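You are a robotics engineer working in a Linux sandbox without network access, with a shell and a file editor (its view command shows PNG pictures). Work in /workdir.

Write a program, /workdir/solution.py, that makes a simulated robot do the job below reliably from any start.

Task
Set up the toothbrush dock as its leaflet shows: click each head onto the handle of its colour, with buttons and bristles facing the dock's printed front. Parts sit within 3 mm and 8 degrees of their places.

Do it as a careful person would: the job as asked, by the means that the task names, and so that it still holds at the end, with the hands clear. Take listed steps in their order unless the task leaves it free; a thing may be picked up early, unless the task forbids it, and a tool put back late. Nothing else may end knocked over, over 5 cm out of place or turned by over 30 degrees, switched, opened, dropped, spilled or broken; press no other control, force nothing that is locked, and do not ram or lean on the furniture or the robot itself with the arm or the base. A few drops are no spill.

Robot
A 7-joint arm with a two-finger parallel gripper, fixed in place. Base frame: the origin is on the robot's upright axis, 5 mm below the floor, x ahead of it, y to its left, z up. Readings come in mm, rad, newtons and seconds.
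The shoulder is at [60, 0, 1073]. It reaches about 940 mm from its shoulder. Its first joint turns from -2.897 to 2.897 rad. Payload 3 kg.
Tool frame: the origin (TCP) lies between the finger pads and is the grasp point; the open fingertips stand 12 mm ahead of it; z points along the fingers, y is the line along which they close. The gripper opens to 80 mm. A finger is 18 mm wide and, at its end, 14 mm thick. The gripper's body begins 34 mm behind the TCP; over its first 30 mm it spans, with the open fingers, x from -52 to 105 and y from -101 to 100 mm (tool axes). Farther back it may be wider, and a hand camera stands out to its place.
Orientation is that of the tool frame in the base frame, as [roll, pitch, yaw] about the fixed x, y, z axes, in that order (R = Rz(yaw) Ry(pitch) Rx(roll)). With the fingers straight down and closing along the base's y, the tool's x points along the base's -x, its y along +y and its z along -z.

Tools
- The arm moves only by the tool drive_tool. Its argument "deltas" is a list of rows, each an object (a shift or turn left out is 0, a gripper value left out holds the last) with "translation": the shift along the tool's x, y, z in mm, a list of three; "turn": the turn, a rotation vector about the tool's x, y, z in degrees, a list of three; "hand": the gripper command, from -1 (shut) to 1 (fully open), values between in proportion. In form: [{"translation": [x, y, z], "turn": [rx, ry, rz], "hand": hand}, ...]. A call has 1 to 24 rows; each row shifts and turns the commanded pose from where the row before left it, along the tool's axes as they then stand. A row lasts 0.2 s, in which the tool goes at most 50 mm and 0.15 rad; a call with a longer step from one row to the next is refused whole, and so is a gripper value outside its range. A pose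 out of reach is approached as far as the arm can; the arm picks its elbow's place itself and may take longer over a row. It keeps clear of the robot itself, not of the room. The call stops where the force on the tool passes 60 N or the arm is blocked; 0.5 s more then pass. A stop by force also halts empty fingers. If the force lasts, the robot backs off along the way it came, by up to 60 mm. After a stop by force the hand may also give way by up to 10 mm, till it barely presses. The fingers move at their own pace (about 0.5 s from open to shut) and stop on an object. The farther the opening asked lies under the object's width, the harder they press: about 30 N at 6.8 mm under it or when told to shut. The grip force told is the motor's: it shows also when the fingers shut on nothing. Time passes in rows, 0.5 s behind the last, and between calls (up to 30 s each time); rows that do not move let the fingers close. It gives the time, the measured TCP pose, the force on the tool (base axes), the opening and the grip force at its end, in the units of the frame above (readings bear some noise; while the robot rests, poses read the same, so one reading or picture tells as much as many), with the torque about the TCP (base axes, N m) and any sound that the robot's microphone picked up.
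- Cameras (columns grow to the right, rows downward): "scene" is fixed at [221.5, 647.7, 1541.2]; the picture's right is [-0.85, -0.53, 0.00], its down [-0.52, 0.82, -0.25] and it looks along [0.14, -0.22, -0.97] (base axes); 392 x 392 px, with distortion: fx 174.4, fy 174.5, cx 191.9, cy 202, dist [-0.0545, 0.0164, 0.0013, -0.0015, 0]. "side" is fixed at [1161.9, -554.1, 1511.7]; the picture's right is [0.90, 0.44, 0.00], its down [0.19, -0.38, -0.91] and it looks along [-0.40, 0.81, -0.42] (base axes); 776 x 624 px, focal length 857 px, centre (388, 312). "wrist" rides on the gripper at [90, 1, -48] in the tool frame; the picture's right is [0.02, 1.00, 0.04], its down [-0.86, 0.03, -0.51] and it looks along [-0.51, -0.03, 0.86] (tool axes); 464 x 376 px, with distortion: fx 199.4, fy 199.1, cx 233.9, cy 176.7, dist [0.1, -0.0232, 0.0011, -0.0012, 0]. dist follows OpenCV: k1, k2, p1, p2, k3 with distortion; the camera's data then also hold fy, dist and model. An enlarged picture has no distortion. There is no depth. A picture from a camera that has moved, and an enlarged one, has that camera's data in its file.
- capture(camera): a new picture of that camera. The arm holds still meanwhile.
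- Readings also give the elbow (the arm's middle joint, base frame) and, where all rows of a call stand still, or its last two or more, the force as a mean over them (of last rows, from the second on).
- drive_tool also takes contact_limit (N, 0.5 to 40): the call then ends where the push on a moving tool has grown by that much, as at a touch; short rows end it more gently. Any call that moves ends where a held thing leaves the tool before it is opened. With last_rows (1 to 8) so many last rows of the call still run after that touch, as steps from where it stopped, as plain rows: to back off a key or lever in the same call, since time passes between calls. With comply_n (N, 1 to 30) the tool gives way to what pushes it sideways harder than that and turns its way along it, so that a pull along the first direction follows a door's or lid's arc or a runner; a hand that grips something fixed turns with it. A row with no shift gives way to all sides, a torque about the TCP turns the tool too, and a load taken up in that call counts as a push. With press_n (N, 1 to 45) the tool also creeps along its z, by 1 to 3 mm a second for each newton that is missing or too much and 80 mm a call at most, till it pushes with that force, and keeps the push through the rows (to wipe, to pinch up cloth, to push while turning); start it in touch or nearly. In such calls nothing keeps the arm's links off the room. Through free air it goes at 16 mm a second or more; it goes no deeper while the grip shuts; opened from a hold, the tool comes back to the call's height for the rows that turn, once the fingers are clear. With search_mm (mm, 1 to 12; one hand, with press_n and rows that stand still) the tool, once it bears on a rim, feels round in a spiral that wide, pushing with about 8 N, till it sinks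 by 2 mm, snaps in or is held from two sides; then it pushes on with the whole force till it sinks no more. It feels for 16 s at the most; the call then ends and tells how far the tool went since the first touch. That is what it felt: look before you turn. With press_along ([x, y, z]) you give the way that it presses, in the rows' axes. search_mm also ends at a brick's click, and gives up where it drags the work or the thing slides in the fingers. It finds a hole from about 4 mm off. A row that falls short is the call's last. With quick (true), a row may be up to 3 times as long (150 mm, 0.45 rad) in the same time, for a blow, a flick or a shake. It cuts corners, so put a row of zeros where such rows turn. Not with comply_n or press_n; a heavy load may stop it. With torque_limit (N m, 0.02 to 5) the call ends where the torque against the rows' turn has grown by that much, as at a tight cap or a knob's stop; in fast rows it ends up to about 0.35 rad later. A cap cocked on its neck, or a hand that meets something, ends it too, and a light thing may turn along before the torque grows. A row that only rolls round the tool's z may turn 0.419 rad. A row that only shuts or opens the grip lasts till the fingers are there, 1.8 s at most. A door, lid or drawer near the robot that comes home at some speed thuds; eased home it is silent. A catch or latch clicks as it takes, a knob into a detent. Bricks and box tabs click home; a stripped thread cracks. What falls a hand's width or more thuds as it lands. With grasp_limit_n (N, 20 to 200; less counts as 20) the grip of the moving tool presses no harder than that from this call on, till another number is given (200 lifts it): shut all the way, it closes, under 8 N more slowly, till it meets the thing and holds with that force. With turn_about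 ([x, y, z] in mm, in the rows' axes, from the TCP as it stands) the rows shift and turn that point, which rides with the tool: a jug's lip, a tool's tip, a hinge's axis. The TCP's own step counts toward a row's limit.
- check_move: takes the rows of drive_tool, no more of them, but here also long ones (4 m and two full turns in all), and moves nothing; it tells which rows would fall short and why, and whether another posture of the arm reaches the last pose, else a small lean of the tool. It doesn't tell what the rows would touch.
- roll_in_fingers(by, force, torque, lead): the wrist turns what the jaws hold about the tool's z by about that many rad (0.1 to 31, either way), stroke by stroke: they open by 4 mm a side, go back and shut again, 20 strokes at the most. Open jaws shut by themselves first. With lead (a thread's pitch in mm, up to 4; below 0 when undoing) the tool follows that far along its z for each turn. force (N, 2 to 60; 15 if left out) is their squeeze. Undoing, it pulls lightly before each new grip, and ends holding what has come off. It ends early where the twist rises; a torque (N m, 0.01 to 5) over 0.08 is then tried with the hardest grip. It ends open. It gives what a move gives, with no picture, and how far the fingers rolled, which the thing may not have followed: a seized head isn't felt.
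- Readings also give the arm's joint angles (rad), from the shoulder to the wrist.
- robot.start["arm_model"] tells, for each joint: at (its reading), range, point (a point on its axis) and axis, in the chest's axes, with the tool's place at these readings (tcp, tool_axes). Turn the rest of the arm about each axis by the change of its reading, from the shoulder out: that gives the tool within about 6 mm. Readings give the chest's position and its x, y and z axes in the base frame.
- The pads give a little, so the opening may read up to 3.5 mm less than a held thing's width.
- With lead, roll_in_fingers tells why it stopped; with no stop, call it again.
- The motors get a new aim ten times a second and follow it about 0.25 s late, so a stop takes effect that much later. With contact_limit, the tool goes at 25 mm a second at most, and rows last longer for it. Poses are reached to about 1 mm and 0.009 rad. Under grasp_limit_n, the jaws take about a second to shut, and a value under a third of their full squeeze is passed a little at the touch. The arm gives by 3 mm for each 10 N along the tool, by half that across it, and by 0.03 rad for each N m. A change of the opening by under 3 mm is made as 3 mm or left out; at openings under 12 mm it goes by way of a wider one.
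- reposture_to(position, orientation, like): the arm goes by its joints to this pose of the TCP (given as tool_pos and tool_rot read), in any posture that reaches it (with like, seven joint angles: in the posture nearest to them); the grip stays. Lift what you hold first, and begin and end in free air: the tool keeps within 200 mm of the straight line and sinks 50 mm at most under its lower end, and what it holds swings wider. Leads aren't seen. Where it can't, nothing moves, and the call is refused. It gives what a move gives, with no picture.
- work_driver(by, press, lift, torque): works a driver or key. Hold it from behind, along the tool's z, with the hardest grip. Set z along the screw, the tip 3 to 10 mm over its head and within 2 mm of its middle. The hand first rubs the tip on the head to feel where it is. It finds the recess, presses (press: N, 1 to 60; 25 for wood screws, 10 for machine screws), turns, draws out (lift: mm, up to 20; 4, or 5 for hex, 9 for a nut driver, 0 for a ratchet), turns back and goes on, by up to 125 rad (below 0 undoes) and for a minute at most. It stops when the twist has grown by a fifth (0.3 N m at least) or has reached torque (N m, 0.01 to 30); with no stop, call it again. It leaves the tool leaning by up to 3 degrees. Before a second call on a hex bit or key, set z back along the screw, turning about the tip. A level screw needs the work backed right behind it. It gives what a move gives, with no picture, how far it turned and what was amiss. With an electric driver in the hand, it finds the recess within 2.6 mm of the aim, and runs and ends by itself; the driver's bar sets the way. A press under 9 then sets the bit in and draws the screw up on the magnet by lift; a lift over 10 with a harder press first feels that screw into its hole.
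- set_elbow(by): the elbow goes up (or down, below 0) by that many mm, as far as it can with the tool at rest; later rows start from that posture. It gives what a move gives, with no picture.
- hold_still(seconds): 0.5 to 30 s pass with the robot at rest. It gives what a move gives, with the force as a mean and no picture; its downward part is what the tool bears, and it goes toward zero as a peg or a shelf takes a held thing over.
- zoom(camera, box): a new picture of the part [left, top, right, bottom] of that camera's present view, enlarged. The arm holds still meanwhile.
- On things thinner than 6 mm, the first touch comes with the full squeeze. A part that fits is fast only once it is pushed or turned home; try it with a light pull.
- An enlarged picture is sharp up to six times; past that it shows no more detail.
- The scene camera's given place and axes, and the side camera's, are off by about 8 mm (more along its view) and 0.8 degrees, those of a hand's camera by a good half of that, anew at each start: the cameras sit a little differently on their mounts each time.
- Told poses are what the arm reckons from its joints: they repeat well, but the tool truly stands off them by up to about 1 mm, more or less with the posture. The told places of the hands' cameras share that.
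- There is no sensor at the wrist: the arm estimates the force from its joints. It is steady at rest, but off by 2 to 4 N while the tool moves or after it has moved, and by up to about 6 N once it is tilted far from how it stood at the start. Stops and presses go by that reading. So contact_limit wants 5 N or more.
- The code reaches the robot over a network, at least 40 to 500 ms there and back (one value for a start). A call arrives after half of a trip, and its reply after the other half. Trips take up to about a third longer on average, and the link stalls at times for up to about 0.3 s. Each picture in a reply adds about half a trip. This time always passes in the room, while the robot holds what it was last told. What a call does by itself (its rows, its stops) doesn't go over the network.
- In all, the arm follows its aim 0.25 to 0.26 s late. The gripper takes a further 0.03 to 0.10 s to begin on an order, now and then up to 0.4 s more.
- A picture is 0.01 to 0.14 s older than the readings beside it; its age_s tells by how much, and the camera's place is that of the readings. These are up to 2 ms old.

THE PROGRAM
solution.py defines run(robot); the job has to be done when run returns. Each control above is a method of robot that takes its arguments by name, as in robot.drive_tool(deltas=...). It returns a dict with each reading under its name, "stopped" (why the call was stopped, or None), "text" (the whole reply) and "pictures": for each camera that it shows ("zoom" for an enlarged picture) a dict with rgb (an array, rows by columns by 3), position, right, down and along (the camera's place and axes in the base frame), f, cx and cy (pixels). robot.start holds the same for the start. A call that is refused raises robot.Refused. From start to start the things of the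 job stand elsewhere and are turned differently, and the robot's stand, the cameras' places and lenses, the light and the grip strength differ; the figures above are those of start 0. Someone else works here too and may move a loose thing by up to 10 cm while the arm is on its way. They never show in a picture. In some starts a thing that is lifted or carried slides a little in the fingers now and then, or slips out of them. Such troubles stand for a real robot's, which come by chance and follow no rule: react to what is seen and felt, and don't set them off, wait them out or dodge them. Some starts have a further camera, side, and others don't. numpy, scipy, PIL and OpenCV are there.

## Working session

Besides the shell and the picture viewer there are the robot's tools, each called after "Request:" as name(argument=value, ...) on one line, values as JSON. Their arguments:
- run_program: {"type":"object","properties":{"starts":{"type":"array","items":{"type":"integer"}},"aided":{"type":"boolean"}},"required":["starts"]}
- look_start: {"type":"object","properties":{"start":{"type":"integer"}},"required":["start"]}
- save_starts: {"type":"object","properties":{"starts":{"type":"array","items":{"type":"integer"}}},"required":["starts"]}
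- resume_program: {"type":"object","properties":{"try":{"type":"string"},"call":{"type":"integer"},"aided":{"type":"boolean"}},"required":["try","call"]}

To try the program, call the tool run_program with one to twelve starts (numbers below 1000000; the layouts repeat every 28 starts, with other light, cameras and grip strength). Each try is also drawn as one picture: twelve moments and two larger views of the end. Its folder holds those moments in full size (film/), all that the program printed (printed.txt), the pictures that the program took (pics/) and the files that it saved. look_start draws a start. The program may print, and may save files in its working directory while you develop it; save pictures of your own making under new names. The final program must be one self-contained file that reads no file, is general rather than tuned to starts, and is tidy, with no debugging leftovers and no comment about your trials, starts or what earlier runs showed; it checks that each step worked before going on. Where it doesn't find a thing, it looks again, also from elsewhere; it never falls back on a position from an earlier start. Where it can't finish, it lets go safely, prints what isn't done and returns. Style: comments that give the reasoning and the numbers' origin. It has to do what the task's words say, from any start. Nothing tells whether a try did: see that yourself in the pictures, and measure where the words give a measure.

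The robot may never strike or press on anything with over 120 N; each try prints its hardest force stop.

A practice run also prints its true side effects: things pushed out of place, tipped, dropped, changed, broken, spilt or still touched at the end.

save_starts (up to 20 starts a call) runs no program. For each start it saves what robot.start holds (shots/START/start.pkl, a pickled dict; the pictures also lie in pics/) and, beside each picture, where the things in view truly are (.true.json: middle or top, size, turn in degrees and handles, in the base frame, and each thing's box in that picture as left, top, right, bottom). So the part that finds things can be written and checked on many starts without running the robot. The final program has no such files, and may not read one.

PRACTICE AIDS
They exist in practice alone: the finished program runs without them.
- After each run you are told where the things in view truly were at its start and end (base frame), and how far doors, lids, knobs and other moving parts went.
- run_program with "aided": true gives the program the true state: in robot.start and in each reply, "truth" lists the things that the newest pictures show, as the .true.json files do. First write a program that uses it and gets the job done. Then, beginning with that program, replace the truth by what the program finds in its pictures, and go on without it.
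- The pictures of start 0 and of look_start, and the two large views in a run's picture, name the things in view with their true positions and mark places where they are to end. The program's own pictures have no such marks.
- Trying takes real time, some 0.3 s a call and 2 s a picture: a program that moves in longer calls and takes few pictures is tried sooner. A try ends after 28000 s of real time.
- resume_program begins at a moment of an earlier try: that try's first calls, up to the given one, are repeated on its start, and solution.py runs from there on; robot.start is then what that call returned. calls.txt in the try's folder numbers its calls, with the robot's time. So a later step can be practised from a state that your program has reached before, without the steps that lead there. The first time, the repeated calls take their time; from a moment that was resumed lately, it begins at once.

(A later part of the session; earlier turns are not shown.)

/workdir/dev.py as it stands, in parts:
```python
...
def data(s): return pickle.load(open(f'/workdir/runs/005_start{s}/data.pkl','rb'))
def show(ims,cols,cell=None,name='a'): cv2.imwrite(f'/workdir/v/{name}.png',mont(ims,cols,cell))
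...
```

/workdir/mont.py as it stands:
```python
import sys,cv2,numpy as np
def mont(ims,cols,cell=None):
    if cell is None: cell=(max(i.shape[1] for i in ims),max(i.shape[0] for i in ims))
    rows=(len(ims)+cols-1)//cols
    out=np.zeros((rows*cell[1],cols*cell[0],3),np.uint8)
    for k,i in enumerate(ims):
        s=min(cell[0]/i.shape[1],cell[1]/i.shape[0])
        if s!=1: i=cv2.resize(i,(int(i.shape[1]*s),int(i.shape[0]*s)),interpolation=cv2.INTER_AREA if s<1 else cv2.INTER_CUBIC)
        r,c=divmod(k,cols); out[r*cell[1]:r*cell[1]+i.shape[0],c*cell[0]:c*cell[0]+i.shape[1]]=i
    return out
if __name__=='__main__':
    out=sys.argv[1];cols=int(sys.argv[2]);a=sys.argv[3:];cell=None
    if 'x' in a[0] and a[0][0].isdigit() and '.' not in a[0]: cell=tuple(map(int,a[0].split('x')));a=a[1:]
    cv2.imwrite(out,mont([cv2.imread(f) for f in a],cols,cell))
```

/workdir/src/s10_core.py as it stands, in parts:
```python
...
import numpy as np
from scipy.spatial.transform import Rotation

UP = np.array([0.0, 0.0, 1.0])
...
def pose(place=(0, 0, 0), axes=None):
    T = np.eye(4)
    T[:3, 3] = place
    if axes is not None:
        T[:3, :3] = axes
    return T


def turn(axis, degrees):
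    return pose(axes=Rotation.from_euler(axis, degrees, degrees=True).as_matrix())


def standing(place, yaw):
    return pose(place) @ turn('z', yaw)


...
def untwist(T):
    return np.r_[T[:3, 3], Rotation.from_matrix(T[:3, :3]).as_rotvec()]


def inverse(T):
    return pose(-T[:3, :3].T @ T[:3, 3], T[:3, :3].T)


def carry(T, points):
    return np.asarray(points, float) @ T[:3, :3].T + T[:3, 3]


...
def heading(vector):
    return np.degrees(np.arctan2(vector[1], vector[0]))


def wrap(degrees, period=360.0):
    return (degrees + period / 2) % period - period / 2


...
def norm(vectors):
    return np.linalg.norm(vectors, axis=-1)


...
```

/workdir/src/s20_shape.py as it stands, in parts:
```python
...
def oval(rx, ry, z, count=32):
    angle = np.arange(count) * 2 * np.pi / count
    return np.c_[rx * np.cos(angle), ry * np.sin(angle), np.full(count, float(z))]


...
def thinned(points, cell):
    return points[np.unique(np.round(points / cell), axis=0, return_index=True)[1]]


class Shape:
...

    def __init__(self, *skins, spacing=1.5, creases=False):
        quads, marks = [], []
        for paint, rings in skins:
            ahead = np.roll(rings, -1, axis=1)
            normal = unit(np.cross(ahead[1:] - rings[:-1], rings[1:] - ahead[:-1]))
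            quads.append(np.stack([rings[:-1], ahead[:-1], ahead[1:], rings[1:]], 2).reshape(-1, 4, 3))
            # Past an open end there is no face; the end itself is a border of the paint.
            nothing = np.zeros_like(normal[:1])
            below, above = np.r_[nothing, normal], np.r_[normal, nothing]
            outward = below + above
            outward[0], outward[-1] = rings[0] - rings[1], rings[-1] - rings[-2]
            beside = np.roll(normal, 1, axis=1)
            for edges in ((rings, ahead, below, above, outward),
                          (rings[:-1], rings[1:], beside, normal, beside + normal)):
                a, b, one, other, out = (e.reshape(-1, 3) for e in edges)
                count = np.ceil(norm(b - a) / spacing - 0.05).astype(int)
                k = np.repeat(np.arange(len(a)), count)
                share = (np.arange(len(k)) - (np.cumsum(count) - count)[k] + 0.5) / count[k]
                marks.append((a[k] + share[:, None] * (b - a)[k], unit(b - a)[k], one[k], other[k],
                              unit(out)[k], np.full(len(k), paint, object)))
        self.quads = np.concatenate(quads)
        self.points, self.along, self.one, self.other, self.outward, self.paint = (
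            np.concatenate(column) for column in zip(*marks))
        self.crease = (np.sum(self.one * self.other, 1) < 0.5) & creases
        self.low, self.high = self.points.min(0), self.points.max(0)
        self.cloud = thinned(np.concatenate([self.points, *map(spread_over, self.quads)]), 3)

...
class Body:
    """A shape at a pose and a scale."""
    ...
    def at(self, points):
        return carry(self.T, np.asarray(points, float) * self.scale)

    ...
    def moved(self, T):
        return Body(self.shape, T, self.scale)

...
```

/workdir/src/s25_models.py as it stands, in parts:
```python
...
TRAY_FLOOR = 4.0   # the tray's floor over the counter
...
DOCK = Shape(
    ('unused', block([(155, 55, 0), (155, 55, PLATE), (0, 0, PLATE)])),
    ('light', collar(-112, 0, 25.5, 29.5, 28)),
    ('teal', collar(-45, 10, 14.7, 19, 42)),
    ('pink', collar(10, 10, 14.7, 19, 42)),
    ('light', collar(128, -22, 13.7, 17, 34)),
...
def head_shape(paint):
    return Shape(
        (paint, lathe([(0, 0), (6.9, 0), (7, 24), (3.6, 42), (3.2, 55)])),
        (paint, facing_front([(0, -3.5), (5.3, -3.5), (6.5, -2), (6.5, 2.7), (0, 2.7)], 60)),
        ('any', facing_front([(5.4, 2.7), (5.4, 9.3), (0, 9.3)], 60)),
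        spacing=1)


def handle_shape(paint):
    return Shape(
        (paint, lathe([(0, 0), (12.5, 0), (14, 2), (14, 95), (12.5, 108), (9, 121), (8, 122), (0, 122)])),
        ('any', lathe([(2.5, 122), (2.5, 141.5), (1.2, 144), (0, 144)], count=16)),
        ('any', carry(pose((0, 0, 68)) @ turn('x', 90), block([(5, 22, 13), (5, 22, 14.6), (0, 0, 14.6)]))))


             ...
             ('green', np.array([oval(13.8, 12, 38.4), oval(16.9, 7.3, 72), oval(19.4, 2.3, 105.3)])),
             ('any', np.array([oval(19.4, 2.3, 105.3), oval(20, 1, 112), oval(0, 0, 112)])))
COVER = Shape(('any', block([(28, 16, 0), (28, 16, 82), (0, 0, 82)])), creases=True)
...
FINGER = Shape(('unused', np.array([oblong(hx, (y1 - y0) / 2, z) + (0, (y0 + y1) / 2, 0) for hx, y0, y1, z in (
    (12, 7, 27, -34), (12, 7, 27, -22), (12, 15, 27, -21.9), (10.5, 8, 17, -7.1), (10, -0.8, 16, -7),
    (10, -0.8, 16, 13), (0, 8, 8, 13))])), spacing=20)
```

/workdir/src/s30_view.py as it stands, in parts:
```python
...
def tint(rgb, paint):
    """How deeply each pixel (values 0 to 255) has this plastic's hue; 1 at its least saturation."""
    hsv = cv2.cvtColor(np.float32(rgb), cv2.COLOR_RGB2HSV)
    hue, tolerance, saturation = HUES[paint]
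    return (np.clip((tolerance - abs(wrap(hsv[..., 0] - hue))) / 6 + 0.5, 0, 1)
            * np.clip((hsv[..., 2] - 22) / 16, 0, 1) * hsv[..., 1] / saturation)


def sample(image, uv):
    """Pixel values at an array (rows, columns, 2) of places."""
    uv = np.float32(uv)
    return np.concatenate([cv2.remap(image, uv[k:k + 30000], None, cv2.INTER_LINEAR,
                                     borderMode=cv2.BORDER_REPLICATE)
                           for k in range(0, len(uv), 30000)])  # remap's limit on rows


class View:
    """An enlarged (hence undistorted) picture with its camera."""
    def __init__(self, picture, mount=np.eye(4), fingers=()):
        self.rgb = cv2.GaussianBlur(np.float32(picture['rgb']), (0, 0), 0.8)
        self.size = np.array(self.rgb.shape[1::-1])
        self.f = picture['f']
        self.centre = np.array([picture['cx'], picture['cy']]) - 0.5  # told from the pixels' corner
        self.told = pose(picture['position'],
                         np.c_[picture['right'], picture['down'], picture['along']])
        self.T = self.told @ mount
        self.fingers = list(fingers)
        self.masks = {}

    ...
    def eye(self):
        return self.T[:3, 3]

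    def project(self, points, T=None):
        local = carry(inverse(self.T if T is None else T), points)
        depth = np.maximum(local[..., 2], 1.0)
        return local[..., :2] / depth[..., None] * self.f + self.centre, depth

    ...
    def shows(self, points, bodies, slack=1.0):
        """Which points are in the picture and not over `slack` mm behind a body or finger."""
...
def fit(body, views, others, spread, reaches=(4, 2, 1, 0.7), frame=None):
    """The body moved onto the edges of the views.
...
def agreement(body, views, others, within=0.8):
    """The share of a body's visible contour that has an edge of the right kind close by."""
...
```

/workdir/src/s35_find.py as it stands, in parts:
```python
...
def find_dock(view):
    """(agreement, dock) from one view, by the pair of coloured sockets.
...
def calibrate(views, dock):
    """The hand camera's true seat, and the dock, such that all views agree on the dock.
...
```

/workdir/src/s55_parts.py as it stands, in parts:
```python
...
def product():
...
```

```bash
cd /workdir && cat > src/s37_depth.py <<'E'
def relief(views, nearest=130, farthest=900):
    """Points in space for the edges and print of the first view, by matching the others to it.

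    The views are sidesteps in several directions, so repeated print cannot match falsely
    in all of them. Plain surfaces give no points, but their borders do."""
    first, size = views[0], tuple(map(int, views[0].size))
    details = [view.rgb - cv2.GaussianBlur(view.rgb, (0, 0), 3) for view in views]
    baseline = max(norm(view.eye - first.eye) for view in views)
    nearness = np.arange(1 / farthest, 1 / nearest, 1 / (first.f * baseline))    # a pixel a step
    cost = np.zeros((len(nearness), size[1], size[0]), np.float32)
    for view, detail in zip(views[1:], details[1:]):
        T = inverse(view.T) @ first.T
        for layer, near in zip(cost, nearness):
            H = view.matrix @ (T[:3, :3] + near * np.outer(T[:3, 3], UP)) @ np.linalg.inv(first.matrix)
            warped = cv2.warpPerspective(detail, H, size, flags=cv2.INTER_LINEAR | cv2.WARP_INVERSE_MAP)
            layer += cv2.blur(cv2.transform(cv2.absdiff(warped, details[0]), np.ones((1, 3))), (5, 5))
    best, least = cost.argmin(0), cost.min(0)
    cost[abs(np.arange(len(cost), dtype=np.int16)[:, None, None] - np.int16(best)) <= 4] = np.inf
    sure = (least < 0.7 * cost.min(0)) & (best > 0) & (best < len(cost) - 1)
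    steps = cv2.filterSpeckles(np.int16(np.where(sure, best, -9)), -9, 40, 1)[0]
    v, u = np.nonzero(steps > 0)
    return carry(first.T, np.c_[(np.c_[u, v] - first.centre) / first.f, np.ones(len(u))]
                 / nearness[steps[v, u], None])


E
python3 - <<'E'
p='/workdir/src/s30_view.py'; s=open(p).read()
s=s.replace("""        self.told = pose(picture['position'],""","""        self.matrix = np.array([[self.f, 0, self.centre[0]], [0, self.f, self.centre[1]], [0, 0, 1]])
        self.told = pose(picture['position'],""")
open(p,'w').write(s)
E
cat >> dev.py <<'E'
S7=[28,29,31,39,41]
def data7(s): return pickle.load(open(f'/workdir/runs/007_start{s}/data.pkl','rb'))
def true_dock(truth):
    dk=[t for t in truth if t['name']=='toothbrush dock'][0]
    return Body(DOCK,standing([*dk['centre'][:2],dk['foot_top_z'][0]],dk['yaw']),dk['size'][0]/310)
def views_of(d,tags,m=np.eye(4)):
    return [View(v['pic'],m,[Body(FINGER, v['T'] @ turn('z', side) @ pose((0, v['width'] / 2, 0))) for side in (0, 180)]) for v in d['views'] if v['tag'] in tags]
def topmap(P,dock):
    q=carry(inverse(dock.T),P); q=q[np.argsort(q[:,2])]; im=np.full((330,760,3),255,np.uint8)
    uv=np.int32(q[:,:2]*[.65,-.65]+[480,230]); ok=(uv>=0).all(1)&(uv<[760,330]).all(1)&(q[:,2]>-10)
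    col=cv2.applyColorMap(np.uint8(q[:,2].clip(0,300)/300*255)[:,None],cv2.COLORMAP_TURBO)[:,0]; col[q[:,2]<30]=215
    im[uv[ok,1],uv[ok,0]]=col[ok]; return im
E
cat > /tmp/a.py <<'E'
import sys; sys.path.insert(0,'/workdir')
from dev import *
ims=[];cal={}
for s in S7:
    d=data7(s); D=true_dock(d['start']['truth'])
    print(s,[ (round(f[0],2),f[1] and (f[1].T[:3,3]-D.T[:3,3]).round()) for f in map(find_dock,views_of(d,['sweep']))],[round(find_dock(views_of(d,[t])[0])[0],2) for t in 'ABC'])
    m,dock=calibrate(views_of(d,['A'])[:1]+views_of(d,['B'])[:1]+views_of(d,['dock']),D); cal[s]=(m,dock.T,dock.scale)
    print('  ',dock.T[:3,3]-D.T[:3,3],dock.scale/D.scale,untwist(m)*[1,1,1,1e3,1e3,1e3])
    t0=time.time(); P=np.concatenate([relief(views_of(d,[t],m)) for t in 'ABC']); print('  ',len(P),time.time()-t0)
    np.save(f'/workdir/v/cl{s}.npy',P)
    ims.append(topmap(P,dock))
pickle.dump(cal,open('/workdir/v/cal7.pkl','wb'))
ims.append(cv2.resize(np.hstack([np.uint8(views_of(d,[t])[0].rgb[::-1,::-1,::-1]) for t in 'BA']),(760,330)))
show(ims,2)
E
python3 /tmp/a.py
```

```text
28 [(np.float64(0.71), array([ 11.,   4., -13.])), (np.float64(0.66), array([ 16.,   7., -12.]))] [np.float64(0.89), np.float64(0.84), np.float64(0.19)]
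   [-0.09 -0.05 -0.38] 0.9966139168187821 [ -3.1    1.65  -9.13  -1.43  11.13 -16.17]
   322094 1.8125050067901611
29 [(np.float64(0.78), array([-2., -1., -0.])), (np.float64(0.68), array([-3.,  2.,  1.]))] [np.float64(0.83), np.float64(0.83), np.float64(0.12)]
   [-0.83  0.06 -1.14] 0.998866758247615 [ 2.79  1.77  1.67  1.38 -5.27 -6.07]
   308040 1.9360804557800293
31 [(np.float64(0.7), array([ 5., -4.,  8.])), (np.float64(0.73), array([ 1., -5.,  7.]))] [np.float64(0.86), np.float64(0.3), np.float64(0.15)]
   [-0.21  0.58  0.16] 0.9995822090829777 [ 3.72 -0.84  5.97  5.47  4.79  2.88]
   366828 2.013326644897461
39 [(np.float64(0.77), array([ 16.,  19., -26.])), (0.0, None)] [np.float64(0.86), np.float64(0.8), np.float64(0.1)]
   [ 0.06 -0.55 -1.25] 0.9991772345060375 [-2.48 -1.88  3.54  0.73  5.89  0.42]
   353643 1.9240353107452393
41 [(np.float64(0.72), array([-22.,   5.,  13.])), (np.float64(0.74), array([-16.,  -3.,  19.]))] [np.float64(0.42), np.float64(0.78), np.float64(0.2)]
   [-0.79  0.84  0.3 ] 1.0012897032383283 [ -0.38   2.98  -8.49   0.1    0.17 -11.87]
   283878 1.7743749618530273
```

View /workdir/v/a.png

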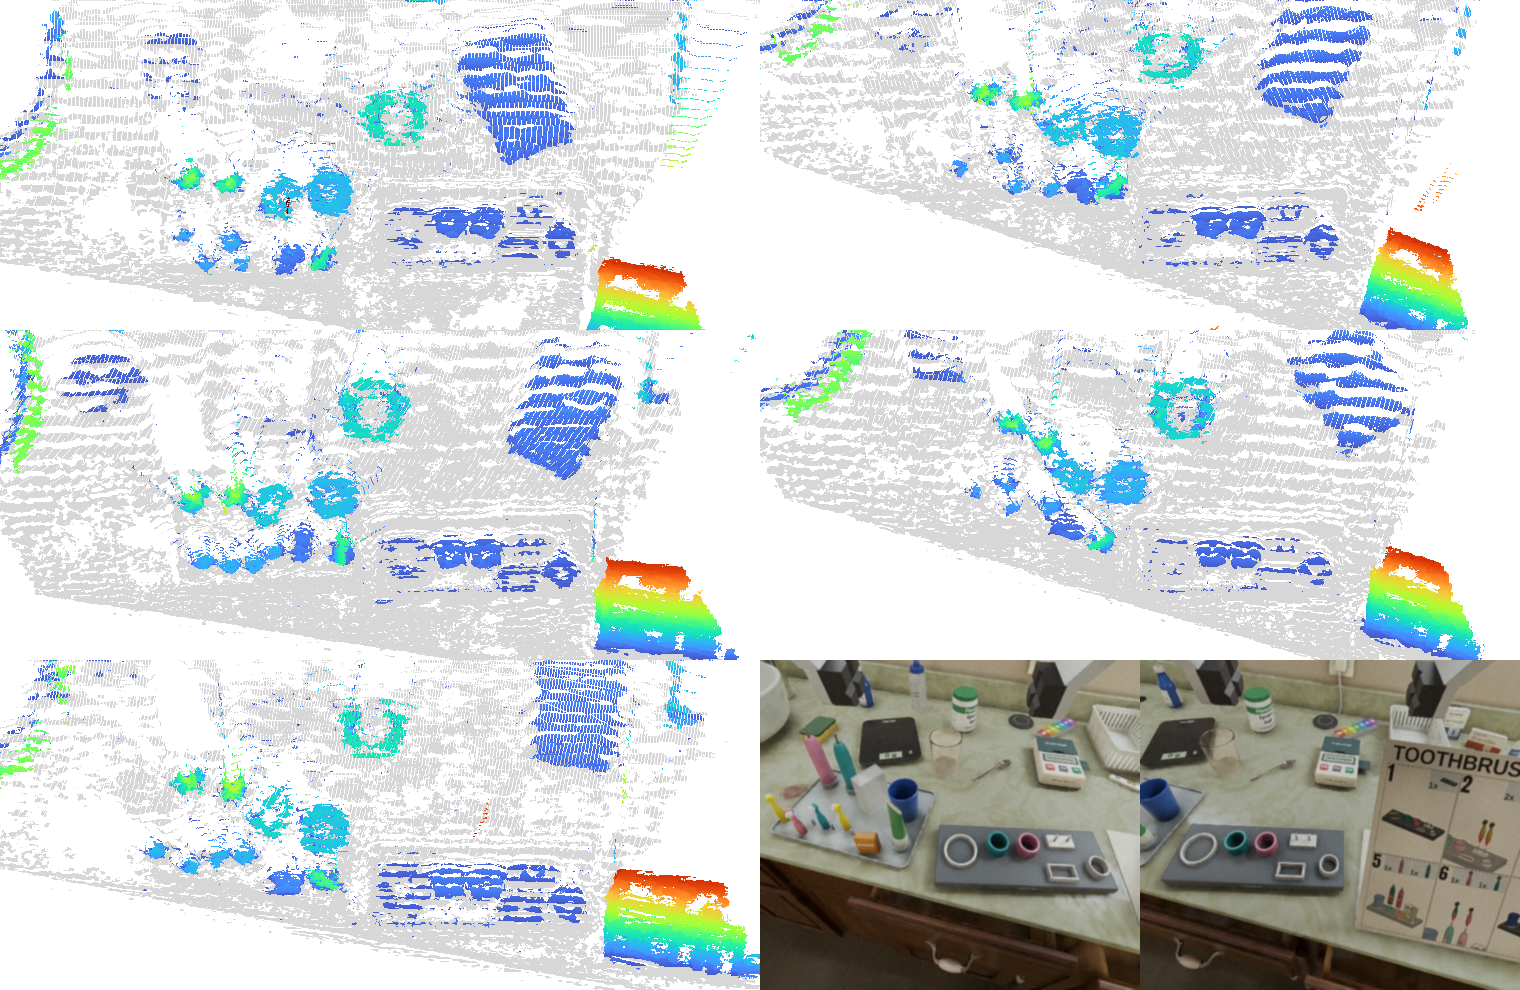

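```bash
cd /workdir
python3 - <<'E'
p='/workdir/src/s37_depth.py'; s=open(p).read()
old=s[s.index("    return carry(first.T, np.c_"):]
new='''    points = carry(first.T, np.c_[(np.c_[u, v] - first.centre) / first.f, np.ones(len(u))]
                   / nearness[steps[v, u], None])
    shared = sum(view.shows(points, []).astype(int) for view in views[1:]) >= len(views) - 2
    return points[shared], first.rgb[v[shared], u[shared]]


def apart(points, bodies, distance):
    """Which points lie, seen from above, at least this far from all the bodies."""
    plan = np.concatenate([body.at(body.shape.cloud)[:, :2] for body in bodies])
    return cKDTree(plan).query(points[:, :2], distance_upper_bound=distance)[0] > distance


def crowds(points, radius, count):
    """The places, seen from above, where most points lie within about this radius."""
    points, places = thinned(points, 3), []
    while len(points) > 8 and len(places) < count:
        tree = cKDTree(points[:, :2])
        place = points[np.argmax(tree.query_ball_point(points[:, :2], radius, return_length=True)), :2]
        for _ in range(3):
            near = norm(points[:, :2] - place) <= 1.3 * radius
            place = points[near, :2].mean(0)
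        places.append(place)
        points = points[~near]
    return places


def whiteness(body, views, others):
    """From 0 to 1: how white the views are where the body's front would show its white mark."""
    marks = body.at(body.shape.front)
    values = [0.45]    # what is not seen counts as between plastic and white
    for view in views:
        uv = view.project(marks[view.shows(marks, [body, *others], 2)])[0]
        if len(uv):
            values.extend(np.minimum(sample(view.rgb, uv[None])[0].min(1) / view.white, 1))
    return np.mean(values)


def likeness(body, views, others, within=0.8):
    marked = whiteness(body, views, others) - 0.6 if len(body.shape.front) else 0
    return agreement(body, views, others, within) + marked / 2


def spun(body, views, others, period, spread, reach=6):
    """(likeness, body) of the best fit over all turns about the body's own axis."""
    turns = [body.moved(body.T @ turn('z', yaw)) for yaw in range(0, period, 15)]
    turns.sort(key=lambda trial: -likeness(trial, views, others, reach / 3))
    fits = [fit(trial, views, others, spread, (reach, reach / 2, 1.5, 0.8)) for trial in turns[:4]]
    return max(((likeness(trial, views, others), trial) for trial in fits), key=lambda found: found[0])


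def find_standing(part, cloud, views, others, counter):
    """(likeness, body) of the upright place that suits the part best."""
    points, colours = cloud
    radius, _, height = part.shape.high * part.scale
    rise = (points[:, 2] - counter) / height
    if part.paint:
        points = points[(tint(colours[None], part.paint)[0] > 1) & (rise > 0.15) & (rise < 1.5)]
    else:    # the clear cover has no colour, but the edges of its top show
        points = points[(rise > 0.85) & (rise < 1.35)]
    best = (0.0, None)
    for place in crowds(points[apart(points, others, 8)], radius, 3 if part.paint else 5):
        body = part.moved(pose((*place, counter + TRAY_FLOOR)))
        if part.paint:
            body = fit(body, views, others, (8, 8, 8, 0, 0, 0, 0), (12, 8, 5))
        if agreement(body, views, others, 4) > 0.4:
            found = spun(body, views, others, part.period, (5, 5, 5, 0, 0, 0.2, 0), 4 if radius < 16 else 9)
            best = max(best, found, key=lambda found: found[0])
    return best


'''
s=s.replace(old,new); open(p,'w').write(s)
p='/workdir/src/s10_core.py'; s=open(p).read()
s=s.replace("from scipy.spatial.transform","from scipy.spatial import cKDTree\nfrom scipy.spatial.transform"); open(p,'w').write(s)
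p='/workdir/src/s20_shape.py'; s=open(p).read()
s=s.replace("spacing=1.5, creases=False):\n","spacing=1.5, creases=False, front=()):\n        self.front = np.reshape(front, (-1, 3))    # points on the white mark that tells the front\n"); open(p,'w').write(s)
p='/workdir/src/s25_models.py'; s=open(p).read()
s=s.replace("        spacing=1)","        spacing=1, front=[(x, y, 60 + z) for x, z in ((-4.5, 0), (-3, 3.5), (0, 4.5), (3, 3.5), (4.5, 0))\n                          for y in (-5.5, -8)])")
s=s.replace("(5, 22, 14.6), (0, 0, 14.6)]))))","(5, 22, 14.6), (0, 0, 14.6)]))),\n        front=[(x, -14.6, z) for x in (-3, 0, 3) for z in (52, 60, 68)])")
s=s.replace("oval(20, 1, 112), oval(0, 0, 112)])))","oval(20, 1, 112), oval(0, 0, 112)])),\n             front=[(x, -7.3 + 0.145 * (z - 72), z) for x in (-6, -3, 0, 3, 6) for z in range(48, 96, 4)])")
open(p,'w').write(s)
p='/workdir/src/s30_view.py'; s=open(p).read()
s=s.replace("        self.f = picture['f']\n","        self.white = np.percentile(self.rgb.max(2), 97)\n        self.f = picture['f']\n"); open(p,'w').write(s)
E
cat >> dev.py <<'E'
NAMES={'cover':'clear brush cover','floss box':'floss box','tube':'toothpaste tube','cup':'rinse cup','teal handle':'teal toothbrush handle','pink handle':'pink toothbrush handle','teal head':'teal brush head','pink head':'pink brush head'}
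def miss_of(p,T,truth):
    c=[standing([*t['centre'][:2],t['foot_top_z'][0]],t['yaw'])@pose((0,1.2*('head' in p.name),0)) for t in truth if t['name']==NAMES.get(p.name,'yellow brush head')]
    if not c: return None
    t=min(c,key=lambda t:norm(t[:3,3]-T[:3,3])); return np.r_[T[:3,3]-t[:3,3],wrap(heading(T[:3,0])-heading(t[:3,0]),p.period)]
E
cat > /tmp/a.py <<'E'
import sys; sys.path.insert(0,'/workdir')
from dev import *
ims=[];cal=pickle.load(open('/workdir/v/cal7.pkl','rb'))
for s in S7:
    d=data7(s); m,DT,sc=cal[s]; dock=Body(DOCK,DT,sc)
    cl=[relief(views_of(d,[t],m)) for t in 'ABC']; ims.append(topmap(np.concatenate([c[0] for c in cl]),dock))
    cloud=[np.concatenate(c) for c in zip(*cl[1:])]
    for V in (views_of(d,['B'],m)[:1]+views_of(d,['C'],m)[1::2],views_of(d,['C'],m)[:1]+views_of(d,['tray'],m)):
        parts=product(); others=[dock]; t0=time.time(); o=[]
        for p in sorted(parts,key=lambda p:(p.paint is None,-p.shape.high[2])):
            p.scale=sc; sco,b=find_standing(p,cloud,V,others,DT[2,3])
            if b is None: o.append(f'{p.name} NONE'); continue
            p.T=b.T; others.append(p); e=miss_of(p,p.T,d['start']['truth'])
            o.append(f'{p.name[:7]} {sco:.2f} {norm(e[:3]):.1f} {e[3]:.0f}')
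        print(s,len(V),round(time.time()-t0),' | '.join(o))
show(ims,2)
E
python3 /tmp/a.py
```

```text
28 3 5 teal ha 0.88 1.5 -7 | pink ha 0.90 1.9 5 | tube 0.65 0.3 -1 | cup 0.92 2.5 5 | first y 1.03 2.5 4 | second  1.03 1.5 -4 | teal he 1.02 1.6 4 | pink he 0.93 1.9 -3 | floss b 0.93 1.3 1 | cover 0.88 2.4 0
28 5 7 teal ha 0.92 1.2 -3 | pink ha 0.90 1.0 3 | tube 0.67 0.8 -179 | cup 0.73 2.5 5 | first y 1.02 1.1 3 | second  0.98 1.7 -2 | teal he 1.00 1.0 5 | pink he 1.00 1.1 3 | floss b 0.97 1.4 1 | cover 0.83 2.3 0
29 3 5 teal ha 0.89 2.1 -42 | pink ha 0.85 2.9 -142 | tube 0.73 1.2 1 | cup 0.85 2.9 5 | first y 0.96 1.3 -1 | second  0.94 1.2 1 | teal he 1.00 2.2 -3 | pink he 0.96 2.0 6 | floss box NONE | cover 0.87 2.8 -0
29 5 8 teal ha 0.86 1.7 -2 | pink ha 0.87 1.5 -7 | tube 0.70 1.5 0 | cup 0.70 3.1 -1 | first y 1.01 2.3 -4 | second  1.01 1.6 -3 | teal he 0.99 2.1 1 | pink he 1.02 2.0 2 | floss box NONE | cover 0.80 2.7 -1
31 3 5 teal ha 0.87 1.0 -5 | pink ha 0.90 1.3 1 | tube 0.82 0.7 -1 | cup 0.85 1.7 7 | first y 1.03 0.9 4 | second  1.02 1.3 3 | teal he 1.04 1.2 7 | pink he 0.89 0.4 1 | floss b 0.62 2.1 -9 | cover 0.90 1.4 0
31 5 7 teal ha 0.92 0.6 -1 | pink ha 0.93 0.9 -1 | tube 0.79 0.7 -1 | cup 0.72 1.5 -1 | first y 1.02 0.6 -1 | second  1.00 0.9 3 | teal he 1.03 0.7 1 | pink he 0.90 0.1 -1 | floss box NONE | cover 0.83 1.6 0
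39 3 5 teal ha 0.63 2.7 8 | pink ha 0.79 4.0 14 | tube 0.68 2.4 3 | cup 0.80 4.7 -7 | first y 0.85 3.2 2 | second  0.69 2.8 0 | teal he 0.92 3.6 -1 | pink he 0.82 2.9 -15 | floss b 0.95 3.3 0 | cover 0.88 3.7 -1
39 1 1 teal ha 0.65 1.7 -13 | pink ha 0.74 3.6 12 | tube 0.67 1.9 -2 | cup 0.83 5.0 1 | first y 0.97 2.1 -2 | second  0.74 2.5 7 | teal he 0.83 2.5 -0 | pink he 0.83 2.2 -15 | floss b 0.50 7.2 30 | cover 0.58 403.3 29
41 3 5 teal ha 0.85 1.6 -28 | pink ha 0.74 1.7 -153 | tube 0.75 1.8 -0 | cup 0.89 1.1 7 | first y 1.08 1.0 -6 | second  0.99 1.3 -8 | teal he 1.06 1.4 -6 | pink he 1.02 1.4 -1 | floss b 0.90 1.5 0 | cover 0.81 2.2 1
41 5 8 teal ha 0.89 1.2 -6 | pink ha 0.86 0.9 -63 | tube 0.85 0.6 0 | cup 0.77 1.3 1 | first y 1.08 0.9 -1 | second  1.08 1.0 -2 | teal he 1.06 0.9 -2 | pink he 1.04 0.5 2 | floss b 0.91 1.0 1 | cover 0.76 1.5 -0
```

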